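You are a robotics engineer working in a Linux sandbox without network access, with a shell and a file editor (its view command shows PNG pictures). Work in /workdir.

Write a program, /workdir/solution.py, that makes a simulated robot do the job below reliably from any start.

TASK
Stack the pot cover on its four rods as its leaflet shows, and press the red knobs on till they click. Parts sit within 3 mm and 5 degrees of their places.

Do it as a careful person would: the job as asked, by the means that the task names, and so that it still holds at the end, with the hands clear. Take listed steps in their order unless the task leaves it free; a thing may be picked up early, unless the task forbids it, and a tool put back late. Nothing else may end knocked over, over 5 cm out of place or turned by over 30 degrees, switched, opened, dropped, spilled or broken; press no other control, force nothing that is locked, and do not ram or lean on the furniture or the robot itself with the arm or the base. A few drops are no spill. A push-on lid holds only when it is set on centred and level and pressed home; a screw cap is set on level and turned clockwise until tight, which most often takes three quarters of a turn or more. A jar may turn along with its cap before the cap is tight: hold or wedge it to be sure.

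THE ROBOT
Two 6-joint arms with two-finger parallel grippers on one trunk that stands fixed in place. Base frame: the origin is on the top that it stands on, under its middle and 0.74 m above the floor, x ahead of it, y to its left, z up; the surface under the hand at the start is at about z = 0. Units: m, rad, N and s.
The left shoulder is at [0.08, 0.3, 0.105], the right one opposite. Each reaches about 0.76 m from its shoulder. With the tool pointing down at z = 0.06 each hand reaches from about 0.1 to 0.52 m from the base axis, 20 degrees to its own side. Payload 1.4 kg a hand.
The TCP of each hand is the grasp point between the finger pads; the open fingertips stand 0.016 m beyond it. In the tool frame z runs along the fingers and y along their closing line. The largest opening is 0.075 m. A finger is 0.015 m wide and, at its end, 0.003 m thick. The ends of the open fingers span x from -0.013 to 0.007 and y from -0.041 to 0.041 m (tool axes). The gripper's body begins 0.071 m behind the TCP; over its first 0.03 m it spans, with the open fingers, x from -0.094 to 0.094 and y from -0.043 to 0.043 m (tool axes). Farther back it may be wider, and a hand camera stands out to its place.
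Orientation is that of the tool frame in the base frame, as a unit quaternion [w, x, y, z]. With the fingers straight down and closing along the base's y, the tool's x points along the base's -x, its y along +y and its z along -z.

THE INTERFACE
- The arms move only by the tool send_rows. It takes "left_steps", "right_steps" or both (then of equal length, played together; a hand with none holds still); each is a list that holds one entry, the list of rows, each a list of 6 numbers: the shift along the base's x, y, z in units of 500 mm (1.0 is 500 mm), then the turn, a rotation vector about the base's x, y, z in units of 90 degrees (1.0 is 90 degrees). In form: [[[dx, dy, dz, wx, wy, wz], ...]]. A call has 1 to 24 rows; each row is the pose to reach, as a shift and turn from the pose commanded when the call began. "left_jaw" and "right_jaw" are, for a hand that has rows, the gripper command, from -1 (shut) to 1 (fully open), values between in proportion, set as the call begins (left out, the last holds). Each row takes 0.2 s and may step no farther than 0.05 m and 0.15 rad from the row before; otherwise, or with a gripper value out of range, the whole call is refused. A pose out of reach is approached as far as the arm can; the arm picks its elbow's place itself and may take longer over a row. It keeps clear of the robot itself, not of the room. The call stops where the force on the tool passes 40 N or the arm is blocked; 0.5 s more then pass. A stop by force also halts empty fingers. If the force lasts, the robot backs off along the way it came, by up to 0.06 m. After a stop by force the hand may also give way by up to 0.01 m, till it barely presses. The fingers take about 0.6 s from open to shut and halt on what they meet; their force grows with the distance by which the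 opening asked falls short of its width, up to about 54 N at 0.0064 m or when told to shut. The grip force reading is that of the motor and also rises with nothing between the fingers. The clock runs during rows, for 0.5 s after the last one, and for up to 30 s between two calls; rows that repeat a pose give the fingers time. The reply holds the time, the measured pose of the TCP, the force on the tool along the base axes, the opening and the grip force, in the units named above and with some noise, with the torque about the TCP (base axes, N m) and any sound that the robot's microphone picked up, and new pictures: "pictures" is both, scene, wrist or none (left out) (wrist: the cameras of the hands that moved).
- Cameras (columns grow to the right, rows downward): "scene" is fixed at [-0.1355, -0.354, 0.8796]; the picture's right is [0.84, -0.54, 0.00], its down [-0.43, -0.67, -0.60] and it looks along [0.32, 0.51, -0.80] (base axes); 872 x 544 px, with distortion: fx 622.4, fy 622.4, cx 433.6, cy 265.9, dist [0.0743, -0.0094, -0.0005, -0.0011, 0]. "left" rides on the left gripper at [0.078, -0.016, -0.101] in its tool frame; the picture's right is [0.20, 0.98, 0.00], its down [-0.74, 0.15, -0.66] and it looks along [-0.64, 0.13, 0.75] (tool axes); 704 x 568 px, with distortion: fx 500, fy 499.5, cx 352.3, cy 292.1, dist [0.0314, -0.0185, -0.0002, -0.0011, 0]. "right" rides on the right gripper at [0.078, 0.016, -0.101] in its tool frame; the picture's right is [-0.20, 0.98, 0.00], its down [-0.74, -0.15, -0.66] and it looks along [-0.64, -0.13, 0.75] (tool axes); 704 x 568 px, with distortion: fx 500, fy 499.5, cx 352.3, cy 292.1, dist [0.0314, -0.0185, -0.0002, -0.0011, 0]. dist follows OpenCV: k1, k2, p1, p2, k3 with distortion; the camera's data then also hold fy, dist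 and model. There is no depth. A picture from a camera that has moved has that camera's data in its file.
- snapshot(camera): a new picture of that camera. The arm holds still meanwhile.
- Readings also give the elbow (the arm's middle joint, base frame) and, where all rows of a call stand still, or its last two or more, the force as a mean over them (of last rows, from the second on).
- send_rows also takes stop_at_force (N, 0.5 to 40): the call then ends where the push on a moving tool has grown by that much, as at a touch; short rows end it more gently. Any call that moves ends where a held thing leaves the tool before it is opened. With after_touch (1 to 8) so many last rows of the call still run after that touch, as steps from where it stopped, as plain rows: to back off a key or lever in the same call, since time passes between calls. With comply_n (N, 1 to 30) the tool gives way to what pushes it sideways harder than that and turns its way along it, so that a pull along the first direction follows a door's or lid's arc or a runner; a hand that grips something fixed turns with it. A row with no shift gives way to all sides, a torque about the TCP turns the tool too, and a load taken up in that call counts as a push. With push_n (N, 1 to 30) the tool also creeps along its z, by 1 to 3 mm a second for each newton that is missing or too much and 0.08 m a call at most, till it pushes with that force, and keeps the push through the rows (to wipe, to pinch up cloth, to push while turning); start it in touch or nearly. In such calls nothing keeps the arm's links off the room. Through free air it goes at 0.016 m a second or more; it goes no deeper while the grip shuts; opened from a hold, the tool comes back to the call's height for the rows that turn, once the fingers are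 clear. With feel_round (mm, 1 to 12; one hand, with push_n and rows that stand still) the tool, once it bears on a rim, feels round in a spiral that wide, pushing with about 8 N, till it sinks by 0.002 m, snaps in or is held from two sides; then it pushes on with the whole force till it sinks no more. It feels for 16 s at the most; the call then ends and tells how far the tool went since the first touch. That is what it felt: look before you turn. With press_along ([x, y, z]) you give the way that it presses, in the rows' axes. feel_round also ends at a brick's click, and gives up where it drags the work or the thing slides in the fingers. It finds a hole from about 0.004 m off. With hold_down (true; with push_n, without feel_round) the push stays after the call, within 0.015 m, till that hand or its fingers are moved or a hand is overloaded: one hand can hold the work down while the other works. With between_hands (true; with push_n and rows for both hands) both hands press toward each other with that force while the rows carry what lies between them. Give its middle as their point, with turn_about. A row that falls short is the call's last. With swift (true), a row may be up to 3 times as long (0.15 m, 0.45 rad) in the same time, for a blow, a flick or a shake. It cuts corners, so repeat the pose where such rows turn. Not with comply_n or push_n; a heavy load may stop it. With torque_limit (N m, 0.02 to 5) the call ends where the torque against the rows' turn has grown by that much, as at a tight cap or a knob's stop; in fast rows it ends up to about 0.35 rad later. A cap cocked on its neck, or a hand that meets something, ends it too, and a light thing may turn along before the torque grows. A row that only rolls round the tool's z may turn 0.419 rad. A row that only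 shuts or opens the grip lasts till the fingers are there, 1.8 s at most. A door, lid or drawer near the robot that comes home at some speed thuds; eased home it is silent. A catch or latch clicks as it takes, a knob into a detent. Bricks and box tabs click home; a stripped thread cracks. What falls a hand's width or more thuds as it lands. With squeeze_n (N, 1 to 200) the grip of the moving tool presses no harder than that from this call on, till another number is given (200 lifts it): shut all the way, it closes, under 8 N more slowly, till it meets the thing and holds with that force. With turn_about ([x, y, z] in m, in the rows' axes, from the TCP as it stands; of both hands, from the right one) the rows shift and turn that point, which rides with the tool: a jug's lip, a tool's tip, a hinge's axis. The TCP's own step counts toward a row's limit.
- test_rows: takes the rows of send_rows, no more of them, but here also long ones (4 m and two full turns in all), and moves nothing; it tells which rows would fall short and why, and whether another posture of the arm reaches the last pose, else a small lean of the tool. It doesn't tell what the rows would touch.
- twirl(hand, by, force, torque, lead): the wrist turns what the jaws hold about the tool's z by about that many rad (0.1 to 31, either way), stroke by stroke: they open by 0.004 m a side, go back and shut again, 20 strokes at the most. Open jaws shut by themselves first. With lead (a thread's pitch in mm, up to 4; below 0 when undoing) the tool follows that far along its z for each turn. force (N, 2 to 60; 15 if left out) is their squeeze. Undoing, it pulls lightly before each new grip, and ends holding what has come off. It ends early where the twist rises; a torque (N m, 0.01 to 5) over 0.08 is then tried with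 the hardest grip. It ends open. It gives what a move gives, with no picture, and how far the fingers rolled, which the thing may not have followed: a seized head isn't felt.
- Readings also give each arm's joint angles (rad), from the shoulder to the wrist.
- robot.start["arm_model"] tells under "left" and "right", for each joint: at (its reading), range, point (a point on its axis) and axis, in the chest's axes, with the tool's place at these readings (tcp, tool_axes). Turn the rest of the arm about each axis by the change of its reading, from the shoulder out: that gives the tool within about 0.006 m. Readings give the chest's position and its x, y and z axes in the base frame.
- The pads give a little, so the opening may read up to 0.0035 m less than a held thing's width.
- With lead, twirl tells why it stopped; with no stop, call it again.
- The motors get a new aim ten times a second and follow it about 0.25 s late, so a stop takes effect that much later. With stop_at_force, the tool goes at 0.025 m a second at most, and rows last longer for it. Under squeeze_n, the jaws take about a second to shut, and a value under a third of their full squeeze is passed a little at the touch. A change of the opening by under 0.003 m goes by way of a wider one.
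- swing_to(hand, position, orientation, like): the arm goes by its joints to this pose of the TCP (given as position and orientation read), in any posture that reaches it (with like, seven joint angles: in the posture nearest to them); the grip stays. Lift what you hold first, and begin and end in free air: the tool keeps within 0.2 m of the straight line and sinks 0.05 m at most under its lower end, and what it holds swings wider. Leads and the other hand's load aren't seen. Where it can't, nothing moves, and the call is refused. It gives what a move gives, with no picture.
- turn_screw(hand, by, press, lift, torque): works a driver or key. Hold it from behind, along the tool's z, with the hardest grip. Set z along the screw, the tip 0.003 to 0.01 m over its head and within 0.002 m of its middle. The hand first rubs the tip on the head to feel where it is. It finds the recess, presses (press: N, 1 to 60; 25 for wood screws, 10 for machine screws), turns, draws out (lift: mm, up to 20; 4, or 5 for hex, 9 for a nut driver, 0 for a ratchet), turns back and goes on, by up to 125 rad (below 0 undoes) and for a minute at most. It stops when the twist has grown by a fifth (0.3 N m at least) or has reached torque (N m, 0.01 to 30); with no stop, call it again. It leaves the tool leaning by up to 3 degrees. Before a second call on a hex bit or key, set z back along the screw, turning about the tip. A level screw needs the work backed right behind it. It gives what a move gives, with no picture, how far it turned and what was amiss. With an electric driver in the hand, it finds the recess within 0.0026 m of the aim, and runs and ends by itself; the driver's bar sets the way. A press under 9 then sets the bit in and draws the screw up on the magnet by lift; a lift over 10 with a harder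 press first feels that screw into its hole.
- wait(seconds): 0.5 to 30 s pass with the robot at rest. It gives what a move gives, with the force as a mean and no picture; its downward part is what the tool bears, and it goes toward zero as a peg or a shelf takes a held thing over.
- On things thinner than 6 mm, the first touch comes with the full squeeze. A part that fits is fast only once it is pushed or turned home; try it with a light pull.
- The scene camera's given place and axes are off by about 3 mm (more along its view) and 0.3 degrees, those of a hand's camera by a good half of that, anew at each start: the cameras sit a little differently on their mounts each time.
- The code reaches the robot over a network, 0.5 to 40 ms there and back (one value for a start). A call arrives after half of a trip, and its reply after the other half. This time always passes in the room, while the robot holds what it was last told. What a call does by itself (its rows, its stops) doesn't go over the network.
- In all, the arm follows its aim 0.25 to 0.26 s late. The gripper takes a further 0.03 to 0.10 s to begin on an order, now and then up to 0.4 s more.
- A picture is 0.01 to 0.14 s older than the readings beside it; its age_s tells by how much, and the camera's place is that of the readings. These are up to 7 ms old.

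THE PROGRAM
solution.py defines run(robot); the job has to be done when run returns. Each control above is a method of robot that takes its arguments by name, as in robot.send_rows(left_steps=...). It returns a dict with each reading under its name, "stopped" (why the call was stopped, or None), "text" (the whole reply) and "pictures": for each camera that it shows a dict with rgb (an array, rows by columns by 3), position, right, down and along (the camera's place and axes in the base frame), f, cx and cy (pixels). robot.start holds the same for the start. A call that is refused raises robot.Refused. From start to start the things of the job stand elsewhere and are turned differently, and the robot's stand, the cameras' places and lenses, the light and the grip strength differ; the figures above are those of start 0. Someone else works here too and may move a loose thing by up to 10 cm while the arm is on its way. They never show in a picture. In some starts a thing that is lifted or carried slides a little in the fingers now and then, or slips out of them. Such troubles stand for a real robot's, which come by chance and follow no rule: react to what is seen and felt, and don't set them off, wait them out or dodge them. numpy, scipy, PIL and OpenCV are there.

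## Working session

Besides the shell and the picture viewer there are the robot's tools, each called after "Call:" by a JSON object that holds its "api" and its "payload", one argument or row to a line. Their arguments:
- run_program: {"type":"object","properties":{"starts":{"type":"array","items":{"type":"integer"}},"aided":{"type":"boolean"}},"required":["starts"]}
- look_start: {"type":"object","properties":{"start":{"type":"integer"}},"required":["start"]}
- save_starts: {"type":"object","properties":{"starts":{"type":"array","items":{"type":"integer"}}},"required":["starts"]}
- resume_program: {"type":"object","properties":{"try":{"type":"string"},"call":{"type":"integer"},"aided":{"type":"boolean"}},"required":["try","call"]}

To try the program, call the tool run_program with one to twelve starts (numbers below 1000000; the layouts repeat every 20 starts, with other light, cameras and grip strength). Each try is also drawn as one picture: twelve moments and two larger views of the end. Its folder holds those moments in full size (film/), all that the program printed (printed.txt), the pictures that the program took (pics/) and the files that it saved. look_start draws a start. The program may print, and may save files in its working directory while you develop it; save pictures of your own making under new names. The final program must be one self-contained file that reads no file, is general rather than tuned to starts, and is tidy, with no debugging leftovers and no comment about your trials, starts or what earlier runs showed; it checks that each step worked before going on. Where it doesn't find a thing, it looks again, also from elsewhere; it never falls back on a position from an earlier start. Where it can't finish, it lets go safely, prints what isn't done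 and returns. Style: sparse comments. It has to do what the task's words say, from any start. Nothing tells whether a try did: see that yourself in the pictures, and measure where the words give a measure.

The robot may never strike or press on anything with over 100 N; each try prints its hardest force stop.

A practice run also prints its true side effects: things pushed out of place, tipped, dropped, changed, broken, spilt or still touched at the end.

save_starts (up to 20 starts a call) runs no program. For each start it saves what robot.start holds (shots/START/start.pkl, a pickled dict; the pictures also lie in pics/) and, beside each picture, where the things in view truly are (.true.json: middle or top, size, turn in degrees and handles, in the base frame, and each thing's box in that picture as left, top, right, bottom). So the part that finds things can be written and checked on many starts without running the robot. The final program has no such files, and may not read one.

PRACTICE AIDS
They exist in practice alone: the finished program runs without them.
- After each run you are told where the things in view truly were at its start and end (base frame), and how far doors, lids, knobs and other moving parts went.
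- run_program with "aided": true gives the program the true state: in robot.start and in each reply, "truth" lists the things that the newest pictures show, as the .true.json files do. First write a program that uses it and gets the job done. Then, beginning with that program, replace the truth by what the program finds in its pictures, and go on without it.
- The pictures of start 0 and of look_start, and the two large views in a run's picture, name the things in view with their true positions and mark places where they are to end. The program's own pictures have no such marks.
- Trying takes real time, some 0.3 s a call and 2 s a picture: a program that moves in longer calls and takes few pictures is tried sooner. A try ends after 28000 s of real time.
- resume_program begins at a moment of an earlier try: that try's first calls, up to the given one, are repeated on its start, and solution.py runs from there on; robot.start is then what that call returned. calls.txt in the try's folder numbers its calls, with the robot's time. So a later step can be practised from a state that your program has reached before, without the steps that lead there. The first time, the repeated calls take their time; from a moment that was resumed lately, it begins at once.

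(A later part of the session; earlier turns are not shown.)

```bash
cd /workdir && cat src/50_world.py src/60_arm.py
```

```text
# ---------------------------------------------------------------- the robot's shape and the room

def slab(x0, y0, z0, x1, y1, z1):
    """Corners of the solid between a rectangle at z0 and another at z1."""
    return np.array([[(x0, x1)[k][i], (y0, y1)[k][j], (z0, z1)[k]]
                     for i, j, k in itertools.product((0, 1), repeat=3)], float)


# Sections through a finger: z, x from, x to, thickness.
FINGER = ((0.016, -0.004, 0.004, 0.003), (0.005, -0.0125, 0.005, 0.005), (-0.02, -0.032, 0.005, 0.0095),
          (-0.044, -0.060, 0.006, 0.018), (-0.057, -0.094, 0.006, 0.026), (-0.071, -0.094, 0.006, 0.026))


def hand_solids(opening, side):
    """The fingers, the body, the camera's stalk and the camera, in the tool frame."""
    w, y = opening / 2, -0.016 * side
    finger = [slab(a[1:3], (w, w + a[3]), a[0], b[1:3], (w, w + b[3]), b[0]) for a, b in zip(FINGER, FINGER[1:])]
    rest = [Box.spanning([-0.088, -0.044, -0.095], [0.0, 0.044, -0.065]),
            Box.spanning([-0.02, y / 2 - 0.012, -0.125], [0.075, y / 2 + 0.012, -0.106]),
            Box.spanning([0.068, y - 0.016, -0.126], [0.103, y + 0.016, -0.092])]
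    return np.array([part * [1, s, 1] for part in finger for s in (1, -1)] + [box.corners() for box in rest])


def skin(solids, spacing):
    """Points over the faces of the solids."""
    points = []
    for a, b, c, d in np.asarray(solids)[:, FACES].reshape(-1, 4, 3):
        u, v = (np.linspace(0, 1, int(max(np.linalg.norm(e), np.linalg.norm(f)) / spacing) + 2)
                for e, f in ((b - a, c - d), (d - a, c - b)))
        u, v = u[:, None, None], v[None, :, None]
        points.append(((a + u * (b - a)) * (1 - v) + (d + u * (c - d)) * v).reshape(-1, 3))
    return np.unique(np.vstack(points).round(5), axis=0)


def beam(a, b, radius):
    along = unit(b - a)
    across = unit(np.cross(along, Z) + 1e-6 * Y)
    pose = shift((a + b) / 2)
    pose[:3, :3] = np.c_[along, across, np.cross(along, across)]
    return Box(pose, [np.linalg.norm(b - a) / 2 + radius, radius, radius])


def distance_to_segment(points, a, b):
    d = (b - a)[..., None, :]
    offset = points - a[..., None, :]
    t = np.clip(np.sum(offset * d, -1) / np.sum(d * d, -1), 0, 1)
    return np.linalg.norm(offset - t[..., None] * d, axis=-1)


def clearance(points, radii, boxes, cap=0.04):
    """For each set of points, the least distance to the table top and the boxes."""
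    points = points.astype(np.float32)
    room = np.minimum((points[..., 2] - radii).min(-1), cap)
    low, high = points.min(1) - np.max(radii), points.max(1) + np.max(radii)
    for box in boxes:
        corners = box.corners()
        near = np.maximum(corners.min(0) - high, low - corners.max(0)).max(1) < room
        if near.any():
            room[near] = np.minimum(room[near], (box.distance(points[near]) - radii).min(-1))
    return room


class World:
    """What is known of the room: the fixtures, the loose parts and the parts in place."""

    MAST = [Box.spanning([-0.3, -0.055, 0], [0.055, 0.055, 0.12]),
            Box.spanning([-0.3, -0.04, 0], [0.03, 0.04, 1.0])]
    BOUNDS = [Box.spanning([-1, 0.70, 0], [1, 1, 1]), Box.spanning([0.76, -1, 0], [1, 1, 1])]

    def __init__(self):
        self.floor = None
        self.loose = []
        self.stacked = []

    def board(self):
        return Box.spanning([*BOARD_MIDDLE - BOARD_HALF, -0.1], [*BOARD_MIDDLE + BOARD_HALF, BOARD_TOP], self.floor)

    def leaflet(self):
        foot = self.floor @ shift([BOARD_MIDDLE[0] + BOARD_HALF[0] + 0.004, 0, 0]) @ about(Y, 25 * DEG)
        return Box.spanning([0, -0.29, -0.02], [0.1, 0.29, 0.30], foot)

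    def cover(self):
        return [Box(self.floor @ box.pose, box.half) for box in [FLOOR_BOX] + ROD_BOXES]

    def parts(self, without=()):
        return [part.box() for part in self.loose + self.stacked if part not in without]

    def obstacles(self, without=()):
        if self.floor is None:
            return self.MAST + self.BOUNDS
        return self.MAST + self.BOUNDS + [self.board(), self.leaflet()] + self.cover() + self.parts(without)

    def screens(self, without=()):
        return [box.corners() for box in self.cover() + self.parts(without) + self.MAST[:1] + [self.leaflet()]]

    def ground(self, points):
        local = (points[..., :2] - self.floor[:2, 3]) @ self.floor[:2, :2]
        return np.maximum(BOARD_TOP * (np.abs(local - BOARD_MIDDLE) < BOARD_HALF).all(-1),
                          FLOOR_TOP * (np.abs(local) < FLOOR_HALF).all(-1))

    def open_to_parts(self, xy):
        """False behind the leaflet's foot, where its drawings would pass for parts."""
        local = (xy - self.floor[:2, 3]) @ self.floor[:2, :2]
        behind = (local[..., 0] > BOARD_MIDDLE[0] + BOARD_HALF[0] + 0.015)
        return ~behind & (xy[..., 0] > -0.05) & (np.abs(xy[..., 1]) < 0.8)

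    def free_seats(self, kind):
        """Where parts of a kind are still to go. The floor's grooves run along its y."""
        layer = LAYERS.index(kind)
        bottom = FLOOR_TOP + 2 * layer * SLAT_HALF[2]
        if kind == 'red':
            poses = [shift([*corner * ROD_SPAN, bottom + KNOB_HALF]) for corner in CORNERS]
        else:
            poses = [about(Z, (layer + 1) * np.pi / 2) @ shift([0, side * ROD_SPAN, bottom + SLAT_HALF[2]])
                     for side in (-1, 1)]
        return [Part(kind, pose) for pose in self.floor @ np.array(poses)
                if all(apart(pose, part.pose) > 0.01 for part in self.stacked)]
# ---------------------------------------------------------------- an arm

OPEN = 0.075
LINK_RADII = (0.042, 0.040, 0.050, 0.036, 0.040, 0.032, 0.036)


class Trouble(Exception):
    """A step did not go as it should."""


class Arm:
    def __init__(self, robot, name, world):
        self.robot, self.name, self.world = robot, name, world
        self.side = 1 if name == 'left' else -1
        self.chain = Chain(robot.start['arm_model'][name], np.array(robot.start['chest position']))
        self.calibration = Calibration(self.chain)
        self.other = None
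        self.held = None
        self.in_hand = None
        self.lost = None
        self.clicked = False
        self.way_out = []
        self.skins = {}
        self.read(robot.start)
        self.command = self.reading
        self.calibration.note_mount(inv(self.reading) @ given_pose(robot.start['pictures'][name]))
        self.rest = np.array([self.side * 0.8, -0.35, 1.75, 1.45, 0, 0])

    def read(self, reply):
        self.time = reply['time_s']
        self.reading = self.chain.pose(self.chain.angles(reply[self.name + '_joint angles']))
        self.reading[:3, 3] = reply[self.name + '_position']
        self.q = self.chain.solve(self.reading)[0]
        self.opening = reply[self.name + '_gripper_width']
        self.force = np.array(reply.get(self.name + '_mean force', reply[self.name + '_force']))  # DBG

    @property
    def pose(self):
        return self.calibration.tool(self.q)

    def bones(self, q):
        """Ends of the links, from the foot to the hand, and of the wrist's motor."""
        joints = self.chain.joints(q)
        frame = about(Z, q[..., 0]) @ about(Y, q[..., 1:4].sum(-1) - np.pi)
        shoulder, elbow, knuckle, wrist = np.moveaxis(joints, -2, 0)
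        crook = elbow + 0.05 * np.cross(unit(knuckle - elbow), frame[..., :3, 1])
        palm = wrist - 0.055 * (frame @ about(X, q[..., 4]))[..., :3, 2]
        foot = np.broadcast_to(self.chain.base * [1, 1, 0], shoulder.shape)
        return [(foot, shoulder), (shoulder, elbow), (elbow, crook), (crook, knuckle), (knuckle, wrist),
                (wrist, palm), (wrist, wrist + 0.07 * frame[..., :3, 0])]

    def links(self, q):
        return [beam(a, b, r) for (a, b), r in zip(self.bones(q), LINK_RADII)]

    def at_rest(self):
        hand = Box.spanning([-0.1, -0.07, -0.13], [0.11, 0.07, 0.02], self.chain.pose(self.rest))
        return self.links(self.rest) + [hand]

    def solids(self):
        return [box.corners() for box in self.links(self.q)] + list(
            carry(self.pose, hand_solids(self.opening, self.side)))

    def room(self, q, opening, load=None, without=(), cap=0.04):
        """Clearance of the arm and its load at each of the joint readings, the other arm at rest."""
        key = round(opening, 3)
        if key not in self.skins:
            self.skins[key] = skin(hand_solids(key, self.side), 0.013)
        local = self.skins[key]
        margins = np.clip(0.1 * (FINGER[0][0] - local[:, 2]), 0, 0.005)
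        if load is not None:
            local, margins = np.vstack([local, load]), np.r_[margins, np.zeros(len(load))]
        hand = carry(self.calibration.tool(q), local)
        bones = self.bones(q)
        counts = (6, 2, 7, 2, 2, 2)
        balls = np.concatenate([np.linspace(a, b, n + 1, axis=1)[:, 1:] for (a, b), n in zip(bones[1:], counts)], 1)
        boxes = self.world.obstacles(without) + self.other.at_rest()
        own = [distance_to_segment(hand[:, ::4], *bone).min(1) - 0.055 for bone in bones[:2]]
        return np.minimum.reduce([clearance(hand, margins, boxes, cap),
                                  clearance(balls, np.repeat(LINK_RADII[1:], counts) + 0.01, boxes, cap)] + own)

    def load(self):
        return None if self.held is None else carry(self.in_hand, self.held.skin)

    def rows(self, poses):
        return [(gap(self.command, np.array(poses)) / ([0.5] * 3 + [np.pi / 2] * 3)).tolist()]

    def send(self, poses, opening=None, **options):
        """Plays the poses, given as the motors read them."""
        if opening is not None:
            options[self.name + '_jaw'] = float(np.clip(2 * opening / OPEN - 1, -1, 1))
        try:
            reply = self.robot.send_rows(**{self.name + '_steps': self.rows(poses)}, **options)
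        except self.robot.Refused as refusal:
            raise Trouble(f'a move was refused: {refusal}') from refusal
        self.read(reply)
        self.other.read(reply)
        self.clicked |= any(word in str(reply.get('heard')) for word in ('snap', 'click'))
        self.command = self.reading if reply['stopped'] else poses[-1]
        if self.held is not None and self.opening < 0.02:
            name, self.held, self.lost = self.held.name, None, self.pose[:3, 3]
            raise Trouble(f'the {name} has left the fingers')
        return reply

    def follow(self, poses, opening=None):
        """Plays poses through free air and checks that the arm got there."""
        aim = poses[-1]
        for within in (0.005, 0.008):
            for chunk in np.array_split(poses, -(-len(poses) // 24)):
                reply = self.send(chunk, opening)
                if reply['stopped']:
                    self.way_out = self.way_out or [shift(0.03 * Z) @ self.pose]
                    raise Trouble(f'the {self.name} arm was stopped: {reply["stopped"]}')
            miss = gap(aim, self.reading)
            if np.linalg.norm(miss[:3]) < within and np.linalg.norm(miss[3:]) < 7 * within:
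                self.command = nudged(self.command, 0.15 * miss)
                return
            trace('  short', mm(miss))  # DBG
            self.command = self.reading
            poses = self.straight(aim)
        raise Trouble(f'the {self.name} arm fell short')

    def spaced(self, corners, step=0.042):
        """Joint readings along a path, one for each row."""
        fine = np.vstack([np.linspace(a, b, 25) for a, b in zip(corners, corners[1:])])
        poses = self.chain.pose(fine)
        d = gap(poses[:-1], poses[1:])
        length = np.r_[0, np.cumsum(np.maximum(np.linalg.norm(d[:, :3], axis=1),
                                               np.linalg.norm(d[:, 3:], axis=1) / 3))]
        marks = np.linspace(0, length[-1], int(length[-1] / step) + 2)[1:]
        return np.array([np.interp(marks, length, column) for column in fine.T]).T

    def route(self, goal, opening=None):
        """The shortest path found that keeps clear, or the clearest one."""
        start = np.clip(self.chain.solve(self.command)[0], *self.chain.limits)
        width, load = max(self.opening, opening or 0), self.load()
        ends = self.room(np.array([start, goal]), width, load)
        random = np.random.default_rng(0)
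        paths = [[start, goal]]
        for k in range(120):
            spread = np.array([0.3, 0.25, 0.25, 0.3, 0.3, 0.5]) * random.uniform(0.1, 1.2)
            lift = np.array([0, -0.35, -0.15, -0.1, 0, 0]) * random.uniform(0.1, 1.5)
            vias = [start + f * (goal - start) + lift + spread * random.normal(size=6)
                    for f in ((0.5,), (0.15, 0.85), (0.0, 1.0))[k % 3]]
            paths.append([start, *np.clip(vias, self.chain.limits[0] + 0.1, self.chain.limits[1] - 0.1), goal])
        best = (-np.inf, None)
        for path in sorted(paths, key=lambda p: np.linalg.norm(np.diff(p, axis=0), axis=1).sum()):
            q = self.spaced(path, 0.02)
            poses = self.chain.pose(q)
            solved, slack = self.chain.solve(poses)
            if np.abs(solved - q).max() > 1e-3 or (slack[2:] < 0).any():
                continue
            gone = np.arange(1, len(q) + 1)
            need = np.minimum(0.025, np.minimum(ends[0] + 0.003 * gone, ends[1] + 0.003 * gone[::-1]) - 0.005)
            spare = (self.room(q, width, load) - need).min()
            if spare > best[0]:
                best = (spare, path)
            if spare >= 0:
                break
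        if best[0] < -0.015:
            raise Trouble(f'no clear way for the {self.name} arm')
        return best[1]

    def travel(self, goal, opening=None):
        self.other.park()
        self.follow(self.chain.pose(self.spaced(self.route(goal, opening))), opening)

    def go(self, true, opening=None):
        self.travel(self.calibration.solve(true)[0], opening)

    def park(self):
        if np.abs(self.rest - self.q).max() > 0.05:
            self.follow(self.chain.pose(self.spaced(self.route(self.rest))))

    def straight(self, *aims, step=0.02):
        poses = []
        for start, aim in zip((self.command,) + aims, aims):
            d = gap(start, aim)
            count = int(max(np.linalg.norm(d[:3]), np.linalg.norm(d[3:]) / 3) / step) + 1
            poses += [nudged(start, d * k / count) for k in range(1, count + 1)]
        return np.array(poses)

    def aim(self, true):
        return self.chain.pose(self.calibration.solve(true)[0])

    def glide(self, *way, step=0.02):
        self.follow(self.straight(*map(self.aim, way), step=step))

    def settle(self, true, within):
        """Leads the command on until friction lets the tool reach the pose."""
        for _ in range(4):
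            miss = gap(self.reading, self.aim(true))
            trace('  settle', mm(miss))  # DBG
            if np.linalg.norm(miss[:2]) < within and np.abs(miss[2:] * [0.3, 0.04, 0.04, 0.07]).max() < within:
                return
            self.send(self.straight(nudged(self.command, miss)))

    def ease(self, way, force, tries=3):
        """Moves slowly along poses. False if a push of that force halts the tool short of the last."""
        for _ in range(tries):
            before = self.reading
            aims = [nudged(self.command, gap(self.reading, self.aim(true))) for true in way]
            reply = self.send(self.straight(*aims, step=0.01), stop_at_force=force)
            trace('  ease', mm(gap(self.pose, way[-1])), self.force)  # DBG
            if apart(self.pose, way[-1]) < (0.002 if reply['stopped'] else 0.004):
                return True
            if apart(before, self.reading) < 0.002:
                break
        return False

    def grip(self, opening):
        self.send([self.command], opening)

    def release(self, opening):
        self.held = None
        self.grip(opening)

    def withdraw(self):
        """Leaves a tight place by the way that led there."""
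        way = [pose for pose in self.way_out if pose[2, 3] > self.pose[2, 3] + 0.003]
        if way:
            self.glide(*way, step=0.014)
        self.way_out = []

    def recover(self):
        for _ in range(3):
            try:
                if self.held is not None:
                    self.send([self.command])
                self.withdraw()
                return
            except Trouble as trouble:
                print(f'Trouble: {trouble}.')
        self.way_out = []

    def in_the_way(self, camera):
        """The solids of the robot and its load that a camera on this hand, at this pose, may have before it."""
        tool = camera @ inv(self.calibration.mount())
        boxes = self.links(self.q)[:2] + ([Box(tool @ self.in_hand, self.held.half)] if self.held else [])
        return (self.other.solids() + list(carry(tool, hand_solids(self.opening, self.side)[:-2]))
                + [box.corners() for box in boxes])

    def picture(self):
        picture = self.send([self.command], pictures='wrist')['pictures'][self.name]
        given = given_pose(picture)
        self.calibration.note_mount(inv(self.reading) @ given)
        pose, cov = self.calibration.expect(given)
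        return View(picture, pose, cov, self.in_the_way(pose))

    def look(self):
        """A view from the hand. It checks the hold and, where it shows the floor, improves the calibration."""
        view = self.picture()
        pose = view.pose  # DBG
        if self.held is not None:
            view.robot.pop()
            self.check_hold(view)
            view.robot = self.in_the_way(view.pose)
        seen = locate_camera(view, self.world.floor, view.cov, [box.corners() for box in self.world.parts()])
        if seen is not None:
            before = self.calibration.mount()
            self.calibration.learn(view.given, *seen)
            if self.held is not None:
                self.in_hand = self.calibration.mount() @ inv(before) @ self.in_hand
            view.robot, view.cov = self.in_the_way(view.pose), self.calibration.expect(view.given)[1]
        balance(view, self.world)
        trace('  look', len(Rec.now.views), self.name, seen is not None, round(getattr(view, 'match', 0), 2), mm(gap(pose, view.pose)))  # DBG
        keep_view(view, self.world, self.name, self)  # DBG
        return view

    def check_hold(self, view):
        """Measures how the part lies in the fingers."""
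        tool = view.pose @ inv(self.calibration.mount())
        axes = np.kron(np.eye(2), tool[:3, :3])
        cov = axes @ np.diag([0.004, 0.002, 0.003, 0.02, 0.08, 0.02]) ** 2 @ axes.T
        slides = [(0, 0, 0), (7, 0, 0), (-7, 0, 0), (0, 6, 0), (0, 2, 150), (0, 2, -150)]
        wide = itertools.product((0, -14, -7, 7, 14), (0, 8), (0, -450, -300, -150, 150, 300, 450))
        for guesses in (slides, wide):
            starts = [tool @ nudged(self.in_hand, np.array([x, 0, z, 0, a, 0]) / 1000) for x, z, a in guesses]
            fit = refit(view, self.held, starts, cov, self.world.screens())
            if fit.match > 0.55:
                break
        trace('  in hand', fit.match, fit.share, mm(gap(self.in_hand, inv(tool) @ fit.pose)))  # DBG
        if fit.match > 0.4:
            self.in_hand = inv(tool) @ fit.pose

    def viewpoints(self, target, distances, bearing=(0, -0.27, 1)):
        """Joint readings from which the camera sees the target past the fingers, and its poses."""
        bearing = unit(bearing)
        aside = about(unit(np.cross(bearing, Z)), angle_between(bearing, Z))
        ways = [(slant, azimuth) for slant in range(0, 49, 12) for azimuth in range(0, 360, 30 if slant else 360)]
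        rays = np.array([about(Z, a * DEG) @ about(Y, s * DEG) @ about(Z, -a * DEG) @ DOWN for s, a in ways])
        frames = (rays[:, None] @ about(Z, np.arange(0, 360, 15) * DEG)).reshape(-1, 4, 4)
        cameras = np.concatenate([shift(target) @ frames @ shift(-d * Z) @ aside for d in distances])
        q, slack = self.calibration.solve(cameras @ inv(self.calibration.mount()), 0)
        usable = (slack > 0.12) & (np.abs(q[:, 4]) < 0.9)
        return q[usable], cameras[usable]

    def effort(self, q, start=None):
        return np.abs((q - (self.q if start is None else start)) * [1.3, 1, 1, 1, 1, 0.8]).max(-1)

    def first_clear(self, q, cost, need=0.03):
        order = np.argsort(cost)
        for batch in np.array_split(order, len(order) // 30 + 1):
            if len(batch):
                clear = batch[self.room(q[batch], OPEN, self.load()) >= need]
                if len(clear):
                    return clear[0]
        return None
```

```bash
cd /workdir && cat src/70_plan.py src/75_survey.py
```

```text
# ---------------------------------------------------------------- choosing grips

APPROACH = 0.045
HOVER = 0.005
STAND_OFF = 0.018
OPENINGS = (0.054, 0.039)
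RELEASE = 0.040


class Grips:
    """The ways to hold a kind of part: tool poses in the part's frame, and their costs."""

    def __init__(self, is_knob):
        if is_knob:
            leans = np.arange(-120, 121, 10) * DEG
            self.lean, rise = np.array(list(itertools.product(leans, (0, 0.003, 0.0115)))).T
            pinch, pad = -0.004 * Z, np.array([-0.002, 0, 0.0095]) + rise[:, None] * Z
            self.cost = 1.5 * np.minimum((self.lean - 10 * DEG) ** 2, 1) + (rise / 0.005) ** 2
            self.seats = (np.abs(self.lean - 10 * DEG) < 45 * DEG) & (rise < 0.005)
            self.spins = about(Z, np.arange(0, 360, 15) * DEG)
        else:
            leans = np.array([-20, -10, 0, 8, 14, 19, 24, 31, 40]) * DEG
            offsets = (0, -0.015, 0.015, -0.04, 0.04)
            self.lean, offset, rise = np.array(list(itertools.product(leans, offsets, (0, 0.009)))).T
            pinch, pad = np.c_[offset, 0 * offset, rise], np.array([-0.004, 0, 0.005])
            self.cost = 2 * (self.lean - 14 * DEG) ** 2 + 40 * np.abs(offset) + 35 * rise
            self.seats = np.abs(offset) < 0.02
            self.spins = about(Z, [0, np.pi])
        self.poses = shift(pinch) @ about(Y, -self.lean) @ DOWN @ shift(-pad)


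GRIPS = {is_knob: Grips(is_knob) for is_knob in (False, True)}


@dataclasses.dataclass
class Move:
    """Take the part with the tool at a pose, where it lies in the hand so, and bring it to the goal."""
    cost: float
    arm: Arm
    part: Part
    in_hand: np.ndarray
    tool: np.ndarray = None
    opening: float = None
    goal: np.ndarray = None
    seat: Part = None


def raised(tool, height):
    """The tool moved up in the plane of its fingers."""
    y = tool[..., :3, 1]
    return shift(height * unit(Z - y * y[..., 2:])) @ tool


def way_up(tool):
    return [raised(tool, height) for height in (0, 0.012, 0.028, APPROACH)]


def way_off_rods(goal, half_height, tilt):
    """Poses of a part from its seat to the stand-off over the rods. It may tilt as it leaves their tips."""
    tips = ROD_TOP + half_height - goal[..., 2:3, 3]
    foot = shift(-half_height * Z)
    low = [shift(share * np.maximum(tips - 0.02, 0) * Z) @ goal for share in (0, 0.3, 1)]
    return low + [shift((tips + height) * Z) @ goal @ foot @ about(X, share * tilt) @ inv(foot)
                  for height, share in ((HOVER, 0.65), (STAND_OFF, 1))]


def reach_cost(arm, stages, passes=1, spare=1):
    """Cost of the postures at the first and last tool poses; infinite out of reach."""
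    cost = 0
    for tools in (stages[0], stages[-1]):
        q, slack = arm.calibration.solve(tools, passes)
        usable = (slack > 0.01 + 0.04 * spare) & (tools[..., 2, 2] < -0.35)
        cost = cost + np.where(usable, 2.5 * np.maximum(0.25 - slack, 0) + 0.3 * q[..., 4] ** 2
                               + 0.3 * np.maximum(q[..., 1] - 0.3, 0), np.inf)
    return cost


def access_cost(arm, stages, opening, without=(), spare=1):
    """As reach_cost, but also infinite where the arm would touch something at one of the stages."""
    cost = reach_cost(arm, stages, spare=spare)
    for k, tools in enumerate(stages):
        live = np.isfinite(cost)
        if live.any():
            q, slack = arm.calibration.solve(tools[live])
            room = arm.room(q, opening, without=without, cap=0.013)
            tight = 25 * (0.013 - room) if k else 150 * np.maximum(0.004 - room, 0)
            cost[live] += np.where((room > 0.004 * spare - 0.003) & (slack > 0.02 * spare), tight, np.inf)
    return cost


def pick_options(arm, part):
    """For each grip, the best move that takes the part by it, with no goal yet."""
    grips = GRIPS[part.is_knob]
    frame, holes_up = face_up(part)
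    if part.is_knob:
        frames = frame @ about(Z, np.arctan2(frame[2, 1], frame[2, 0])) @ grips.spins
        extra = 3 * np.abs(frames[:, 2, 1])
    else:
        roll = np.arctan2(frame[2, 1], frame[2, 2])
        rolls = np.array([0, -0.5, -1]) * roll if abs(roll) > 0.1 else np.array([0, -0.2, 0.2])
        frames = ((frame @ about(X, rolls))[:, None] @ grips.spins).reshape(-1, 4, 4)
        extra = 4 * np.abs(rolls).repeat(2)
    tools = frames[:, None] @ grips.poses
    cost = np.array([access_cost(arm, way_up(tools), opening, [part]) + extra[:, None] + 0.4 * k
                     for k, opening in enumerate(OPENINGS)])
    for name, tool in part.failures:
        if name == arm.name:
            cost += 3 * np.exp(-np.sum(gap(tool, tools)[..., 3:] ** 2, -1) / 0.3)
    in_hand = inv(grips.poses) @ about(X, 0 if holes_up else np.pi / 2)
    wide, which = np.divmod(cost.reshape(-1, len(in_hand)).argmin(0), len(frames))
    return [Move(cost[w, f, g], arm, part, in_hand[g], tools[f, g], OPENINGS[w])
            for g, (w, f) in enumerate(zip(wide, which))]


def threading_cost(arm, seat, goals, grips, spare=1):
    """The least cost of bringing a part down on the rods by these grips, and its tilt at their tips."""
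    tilts = np.array([0] if seat.is_knob else [0, -0.08, 0.08, -0.16, 0.16])
    cost = np.array([access_cost(arm, [pose @ grips for pose in way_off_rods(goals, seat.half[2], tilt)],
                                 RELEASE, spare=spare) + 3 * abs(tilt) for tilt in tilts])
    return cost.min(0), tilts[cost.argmin(0)]


def seat_options(arm, seats):
    """For each grip: the least cost of bringing a part to a seat, with the goal and the seat."""
    grips = GRIPS[seats[0].is_knob]
    goals = np.concatenate([seat.pose @ grips.spins for seat in seats])
    cost = np.full((len(goals), len(grips.poses)), np.inf)
    cost[:, grips.seats] = threading_cost(arm, seats[0], goals[:, None], grips.poses[grips.seats])[0]
    best = cost.argmin(0)
    return 1.5 * (cost.min(0) + grips.cost), goals[best], [seats[k // len(grips.spins)] for k in best]


def free_spots(world, part, spare):
    """Level poses for the part that have room round them."""
    xy = np.array(list(itertools.product(np.arange(0.13, 0.5, 0.03), np.arange(-0.54, 0.55, 0.03))))
    spots = shift(np.c_[xy, world.ground(xy) + part.half[2]])
    spots = (spots[:, None] @ about(Z, np.arange(0, 180, 180 if part.is_knob else 15) * DEG)).reshape(-1, 4, 4)
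    axis = np.linspace(-1, 1, 9)[:, None] * (part.half[0] - part.half[1]) * X
    rim = Box(np.eye(4), [0.02 + spare] * 3 if part.is_knob else [0.045, 0.014 + spare, 0]).corners()
    level = np.ptp(world.ground(carry(spots, rim)), axis=1) == 0
    level &= world.ground(carry(spots, 1.4 * axis)).max(1) < spots[:, 2, 3] - 0.01
    boxes = world.MAST + [world.leaflet()] + world.cover() + world.parts([part])
    room = np.min([box.distance(carry(spots, axis)).min(1) for box in boxes], 0)
    return spots[level & (room > 0.04 + spare)]


def resting_ways(part, upright):
    """Poses, from a spot, in which the hand may let go of the part, and their costs.

    A slat on its side is rolled past its tipping point. A lying knob is stood up as far as the
    hand can tilt, or else laid with its dome toward the robot, from where it can be stood up.
    """
    if upright:
        angles, cost = np.zeros(1), np.zeros(1)
    elif part.is_knob:
        angles = np.array([0, -10, 10, -20, 20, -30, 30]) * DEG
        cost = 8 * angles ** 2
    else:
        angles, cost = np.array([28, 34, 146, 152, -28, -34, -146, -152]) * DEG, np.tile([0, 0.6, 0.6, 0], 2)
    spins = about(Z, np.arange(0, 360, 30 if part.is_knob else 180) * DEG)
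    ways = (spins[:, None] @ about(Y if part.is_knob else X, angles)).reshape(-1, 4, 4)
    cost = np.tile(cost, len(spins))
    if part.is_knob and not upright:
        lying = about(Z, [-0.5, 0, 0.5])[:, None] @ about(Y, -np.pi / 2) @ about(Z, [0, np.pi])
        ways, cost = np.r_[ways, lying.reshape(-1, 4, 4)], np.r_[cost, np.full(6, 6)]
    lift = -carry(ways, part.skin)[..., 2].min(1) - part.half[2]
    return shift(lift[:, None] * Z) @ ways, cost


def relay(world, holds, seatings, upright):
    """The best of the holds, with a goal on the table from which the part can be taken to a seat."""
    part = holds[0].part
    grips = GRIPS[part.is_knob]
    spots = free_spots(world, part, 0.0 if upright else 0.015)
    spots = spots[apart(spots, part.pose) > (0.04 if upright else -1)]
    onward = []
    for arm, (cost, _, _) in seatings.items():
        for g in np.argsort(cost)[:3]:
            if np.isfinite(cost[g]):
                tools = spots[:, None] @ grips.spins @ grips.poses[g]
                onward.append((arm, tools, reach_cost(arm, way_up(tools), 0).min(1) + cost[g]))
    detour = 12 + 10 * apart(spots, world.floor) * (1 if seatings else -0.3)
    value = np.minimum.reduce([detour] + [cost for _, _, cost in onward])
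    best = None
    for hold in holds:
        arm, grip = hold.arm, inv(hold.in_hand)
        ways, way_cost = resting_ways(part, upright)
        hand = carry(ways @ grip, hand_solids(0.03, arm.side).reshape(-1, 3))
        above_table = hand[..., 2].min(1) > -part.half[2]
        goals = spots[:, None] @ ways[above_table]
        if not goals.size:
            continue
        fixed = hold.cost + way_cost[above_table] + (value + apart(spots, part.pose))[:, None]
        bound = fixed + reach_cost(arm, way_up(goals @ grip), 0)
        order = np.argsort(bound, axis=None)[:min(np.isfinite(bound).sum(), 1500)]
        for batch in np.array_split(order, len(order) // 60 + 1):
            index = np.unravel_index(batch, bound.shape)
            if not len(batch) or (best and bound[index][0] > best.cost - 0.3):
                break
            total = fixed[index] + access_cost(arm, way_up(goals[index] @ grip), 0.033, [part])
            for k in np.argsort(total)[:4]:
                if total[k] < (best.cost if best else np.inf):
                    s = index[0][k]
                    if not any(np.isfinite(access_cost(a, way_up(t[s]), OPENINGS[0], [part])).any()
                               for a, t, _ in onward):
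                        total[k] += detour[s] - value[s]
                    if not best or total[k] < best.cost:
                        best = dataclasses.replace(hold, cost=total[k], goal=goals[index][k])
    return best


def plan_relay(world, picks, seatings):
    """As relay, from each arm's options to pick a part: the best grip for each lean."""
    part = picks[0][0].part
    grips = GRIPS[part.is_knob]
    upright = part.tilt() < 0.6
    holds = []
    for options in picks:
        cost = np.array([move.cost for move in options]) + 0.6 * grips.cost
        chosen = [g for lean in np.unique(grips.lean)
                  for g in np.argsort(np.where(grips.lean == lean, cost, np.inf))[:2]]
        chosen = sorted({g for g in chosen if np.isfinite(cost[g])}, key=lambda g: cost[g])
        holds += [dataclasses.replace(options[g], cost=cost[g]) for g in chosen[:8 if upright else 30]]
    return relay(world, sorted(holds, key=lambda move: move.cost), seatings, upright) if holds else None


def plan_move(world, arms, parts, seats, busy=None):
    """The best next move for one of the parts: to a seat if possible, else to a better place."""
    seatings = {arm: seat_options(arm, seats) for arm in arms}
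    if not any(np.isfinite(cost).any() for cost, _, _ in seatings.values()):
        return None
    picks = {part: [pick_options(arm, part) for arm in arms] for part in parts}
    for move in (move for part in parts for options in picks[part] for move in options):
        move.cost += 0.7 * (move.arm is not busy) - move.part.match
    moves = [dataclasses.replace(move, cost=move.cost + cost, goal=goal, seat=seat)
             for part in parts if part.tilt() < 0.6 for arm, options in zip(arms, picks[part])
             for move, cost, goal, seat in zip(options, *seatings[arm]) if np.isfinite(move.cost + cost)]
    if moves:
        return min(moves, key=lambda move: move.cost)
    relays = (plan_relay(world, picks[part], seatings)
              for part in sorted(parts, key=lambda p: len(p.failures) - p.match))
    return next(filter(None, relays), None)


def plan_clearing(world, arms, wanted):
    """A move that takes away a loose part which lies close to one of the wanted parts or seats."""
    def distance(part):
        return min(other.box().distance(carry(part.pose, part.skin)).min() for other in wanted if other is not part)

    relays = (plan_relay(world, [pick_options(arm, part) for arm in arms], {})
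              for part in sorted(world.loose, key=distance) if distance(part) < 0.03)
    return next(filter(None, relays), None)
# ---------------------------------------------------------------- keeping track of the parts

SCENE_DOUBT = np.diag([0.0016] * 3 + [0.002] * 3) ** 2


class Survey:
    """Keeps the loose parts up to date and knows where a missing one may still lie."""

    def __init__(self, robot, world, arms):
        self.robot, self.world, self.arms = robot, world, arms
        self.scene_pose = None
        self.refuted = []
        self.fruitless = []
        self.plan = Plan(0.03, (0.03, -0.69), (0.58, 0.7))
        self.spots = np.dstack([self.plan.xy, np.full(self.plan.xy.shape[:2], 0.03)]).reshape(-1, 3)
        self.unseen = np.ones(len(self.spots))

    def scene(self):
        picture = self.robot.snapshot(camera='scene')['pictures']['scene']
        return View(picture, self.scene_pose, SCENE_DOUBT, [solid for arm in self.arms for solid in arm.solids()])

    def find_cover(self):
        """Finds the floor in the scene, before and after parking the arms, or else from a hand."""
        world, views = self.world, [self.scene()]
        for arm in self.arms:
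            arm.park()
        views.append(self.scene())
        found = [find_floor(view) for view in views]
        for arm, heading in itertools.product(self.arms, (-0.6, 0.0)):
            if max(evidence for evidence, _ in found) < 15:
                arm.travel(np.array([arm.side * heading, -0.6, 1.3, 1.4, 0, 0]), OPEN)
                views.append(self.scene())
                found += [find_floor(views[-1]), find_floor(arm.picture())]
        evidence, floor = max(found, key=lambda f: f[0])
        trace('floor', floor[:3, 3], [round(e) for e, _ in found])  # DBG
        if evidence <= 0:
            raise Trouble('the floor of the cover was not found')
        world.floor = floor
        for view in views:
            if locate_camera(view, floor, 10 * view.cov):
                self.scene_pose = view.pose
        off_board = np.maximum(world.board().distance(self.spots) - 0.08, 0)
        self.unseen = np.exp(-off_board / 0.04) * world.open_to_parts(self.spots[:, :2])
        for view in views:
            balance(view, world)
            self.take_in(view)

    def calibrate(self, arm):
        """Looks at the floor from postures that differ as much as possible."""
        visited = []
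        while len(arm.calibration.sights) < 4 and len(visited) < 9:
            q, _ = arm.viewpoints(self.world.floor[:3, 3] + 0.05 * Z, (0.26, 0.36))
            q = q[(arm.chain.pose(q)[:, 2, 3] > 0.14) & (np.abs(q[:, 5]) < 1.7)]
            novelty = [np.linalg.norm((q - v) * [2, 2, 2, 1.5, 1.5, 0.7], axis=1) for v in visited]
            k = arm.first_clear(q, 0.2 * arm.effort(q) - np.min(novelty or [0], 0))
            if k is None:
                break
            visited.append(q[k])
            arm.travel(q[k], OPEN)
            self.take_in(arm.look())

    def known(self, kind):
        return [part for part in self.world.loose if part.kind == kind]

    def missing(self, kind):
        """How many parts of a kind should be lying about."""
        return len(self.world.free_seats(kind)) - sum(arm.held.kind == kind for arm in self.arms if arm.held)

    def suspect(self, point, radius=0.12):
        self.unseen += np.exp(-0.5 * np.sum((self.spots - point)[:, :2] ** 2, 1) / radius ** 2)

    def forget(self, part):
        trace('  forget', brief(part))  # DBG
        self.world.loose.remove(part)
        self.suspect(part.pose[:3, 3])

    def take_in(self, view):
        """Updates the loose parts by a view, and gives those that it showed."""
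        world, shown, added = self.world, [], []
        for found in find_parts(view, world, filter(self.missing, LAYERS)):
            same = [part for part in self.known(found.kind) if part not in shown
                    and part.box().distance(found.pose[:3, 3]) < 0.008 / min(part.sharpness, found.sharpness, 1)]
            part = min(same, key=lambda p: apart(p.pose, found.pose), default=None)
            trace('    found', brief(found), 'new' if part is None else mm(found.pose[:3, 3] - part.pose[:3, 3]))  # DBG
            if part is None:
                refuted = sum(other.kind == found.kind and apart(other.pose, found.pose) < 0.01 for other in self.refuted)
                if refuted > found.certain + (found.sharpness > 1):
                    continue
                part = found
                world.loose.append(part)
                added.append(part)
            elif found.sharpness > 0.7 * part.sharpness:
                part.pose, part.match, part.sharpness = found.pose, found.match, found.sharpness
            part.certain |= found.certain
            shown.append(part)
        for part in list(world.loose):
            share, colour = part.colour_share(view, world.screens([part]))
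            if part not in shown and share > 0.7 and colour < 0.15:
                self.forget(part)
        for kind in LAYERS:
            def trust(part):
                moved = [apart(part.pose, new.pose) for new in added if new.kind == kind and part not in shown]
                return part.certain, min(moved + [0.13]), part.match + 0.1 * min(part.sharpness, 2)

            for part in sorted(self.known(kind), key=trust, reverse=True)[self.missing(kind):]:
                self.forget(part)
        pixels = view.focal[0] / np.linalg.norm(self.spots - view.eye, axis=1) / 1000
        covered = view.shows(self.spots, world.screens(), 0.02) & view.frames(self.spots, 40)
        self.unseen *= 1 - covered * np.minimum(0.6 + 0.2 * pixels, 0.92)
        return [part for part in shown if part in world.loose]

    def overview(self):
        for arm in self.arms:
            arm.park()
        view = self.scene()
        balance(view, self.world)
        keep_view(view, self.world, 'scene')  # DBG
        self.take_in(view)

    def view_cost(self, arm, cameras, target):
        """Counts against camera poses with something in the way, and those near one that showed nothing."""
        screens = self.world.screens(self.world.loose) + [box.corners() for box in arm.other.at_rest() + arm.at_rest()[:1]]
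        tried = sum(np.exp(-(apart(cameras, camera) / 0.08) ** 2) for camera in self.fruitless)
        return 3 * hidden_by(screens, target, cameras[:, :3, 3], 0.008) + tried

    def search(self):
        """Looks from a hand at the place where a missing part is likeliest."""
        mass = ndimage.gaussian_filter(self.unseen.reshape(self.plan.xy.shape[:2]), 1.5, mode='constant')
        target = self.spots[(mass.ravel() * self.unseen).argmax()]
        self.unseen *= 1 - 0.5 * np.exp(-np.sum((self.spots - target) ** 2, 1) / 0.08 ** 2)
        trace('search', target)  # DBG
        options = []
        for arm in self.arms:
            q, cameras = arm.viewpoints(target, (0.3, 0.38))
            if len(q):
                cost = 0.3 * arm.effort(q) + 2 * cameras[:, 2, 2] + self.view_cost(arm, cameras, target)
                k = arm.first_clear(q, cost)
                if k is not None:
                    options.append((cost[k], arm, q[k]))
        if options:
            _, arm, q = min(options, key=lambda option: option[0])
            arm.travel(q, OPEN)
            self.take_in(arm.look())

    def take_stock(self):
        for _ in range(4):
            if any(len(self.known(kind)) < self.missing(kind) for kind in LAYERS):
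                self.search()

    def find(self, kind):
        for look in [self.overview] + [self.search] * 4:
            if not self.known(kind):
                look()
        if not self.known(kind):
            self.refuted.clear()
            raise Trouble(f'no {Part(kind, None).name} was found')

    def close_view(self, arm, part, posture=None):
        """Looks between the fingers if the arm can, else from farther off and past their tips."""
        target = part.pose[:3, 3]
        near = (0.19, 0.24, 0.29) if part.is_knob else (0.24, 0.29)
        for distances, bearings in ((near, [(0, -0.15, 1)]), (near + (0.35, 0.42), [(x, -0.3, 1) for x in (-0.3, 0, 0.3)])):
            q, cameras = map(np.concatenate, zip(*(arm.viewpoints(target, distances, b) for b in bearings)))
            cost = 0.3 * arm.effort(q) if posture is None else np.linalg.norm(q - posture, axis=1)
            k = arm.first_clear(q, cost + self.view_cost(arm, cameras, target) + 4 * apart(cameras, part.pose), 0.018)
            if k is not None:
                arm.travel(q[k], OPEN)
                return arm.look()
        if posture is None:
            raise Trouble(f'the {part.name} cannot be seen from close by')
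        return self.close_view(arm.other, part)

    def inspect(self, arm, part, posture):
        """Measures a loose part from close by, in about the given posture."""
        part.sharpness = min(part.sharpness, 0.5)
        view = self.close_view(arm, part, posture)
        if part not in self.take_in(view):
            self.refuted.append(part)
            self.fruitless.append(view.pose)
            if part in self.world.loose:
                self.forget(part)
            raise Trouble(f'the {part.name} is not where it was seen')

    def sight_floor(self, arm, posture):
        """Improves an arm's calibration near a posture."""
        q, _ = arm.viewpoints(self.world.floor[:3, 3] + 0.06 * Z, (0.22, 0.28), (0.25 * arm.side, -0.3, 1))
        k = arm.first_clear(q, np.linalg.norm(q - posture, axis=1))
        if k is not None:
            arm.travel(q[k])
            arm.look()

    def on_rods(self, view, seat):
        """The pose of the part that the view shows on the rods over a seat, or None."""
        solids = self.world.screens(self.world.loose)
        cov = np.diag([0.001, 0.001, 0.003, 0.03, 0.03, 0.01]) ** 2
        heights = np.arange(0, ROD_TOP + seat.half[2] - seat.pose[2, 3], 0.007)
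        fit = refit(view, seat, shift(heights[:, None] * Z) @ seat.pose, cov, solids)
        colour = Part(seat.kind, fit.pose).colour_share(view, solids)[1]
        aside = np.linalg.norm(gap(seat.pose, fit.pose)[:2])
        trace('  on rods', fit.match, fit.share, colour, mm(gap(seat.pose, fit.pose)))  # DBG
        return fit.pose if fit.match > 0.42 and colour > 0.5 and aside < 0.004 else None
```

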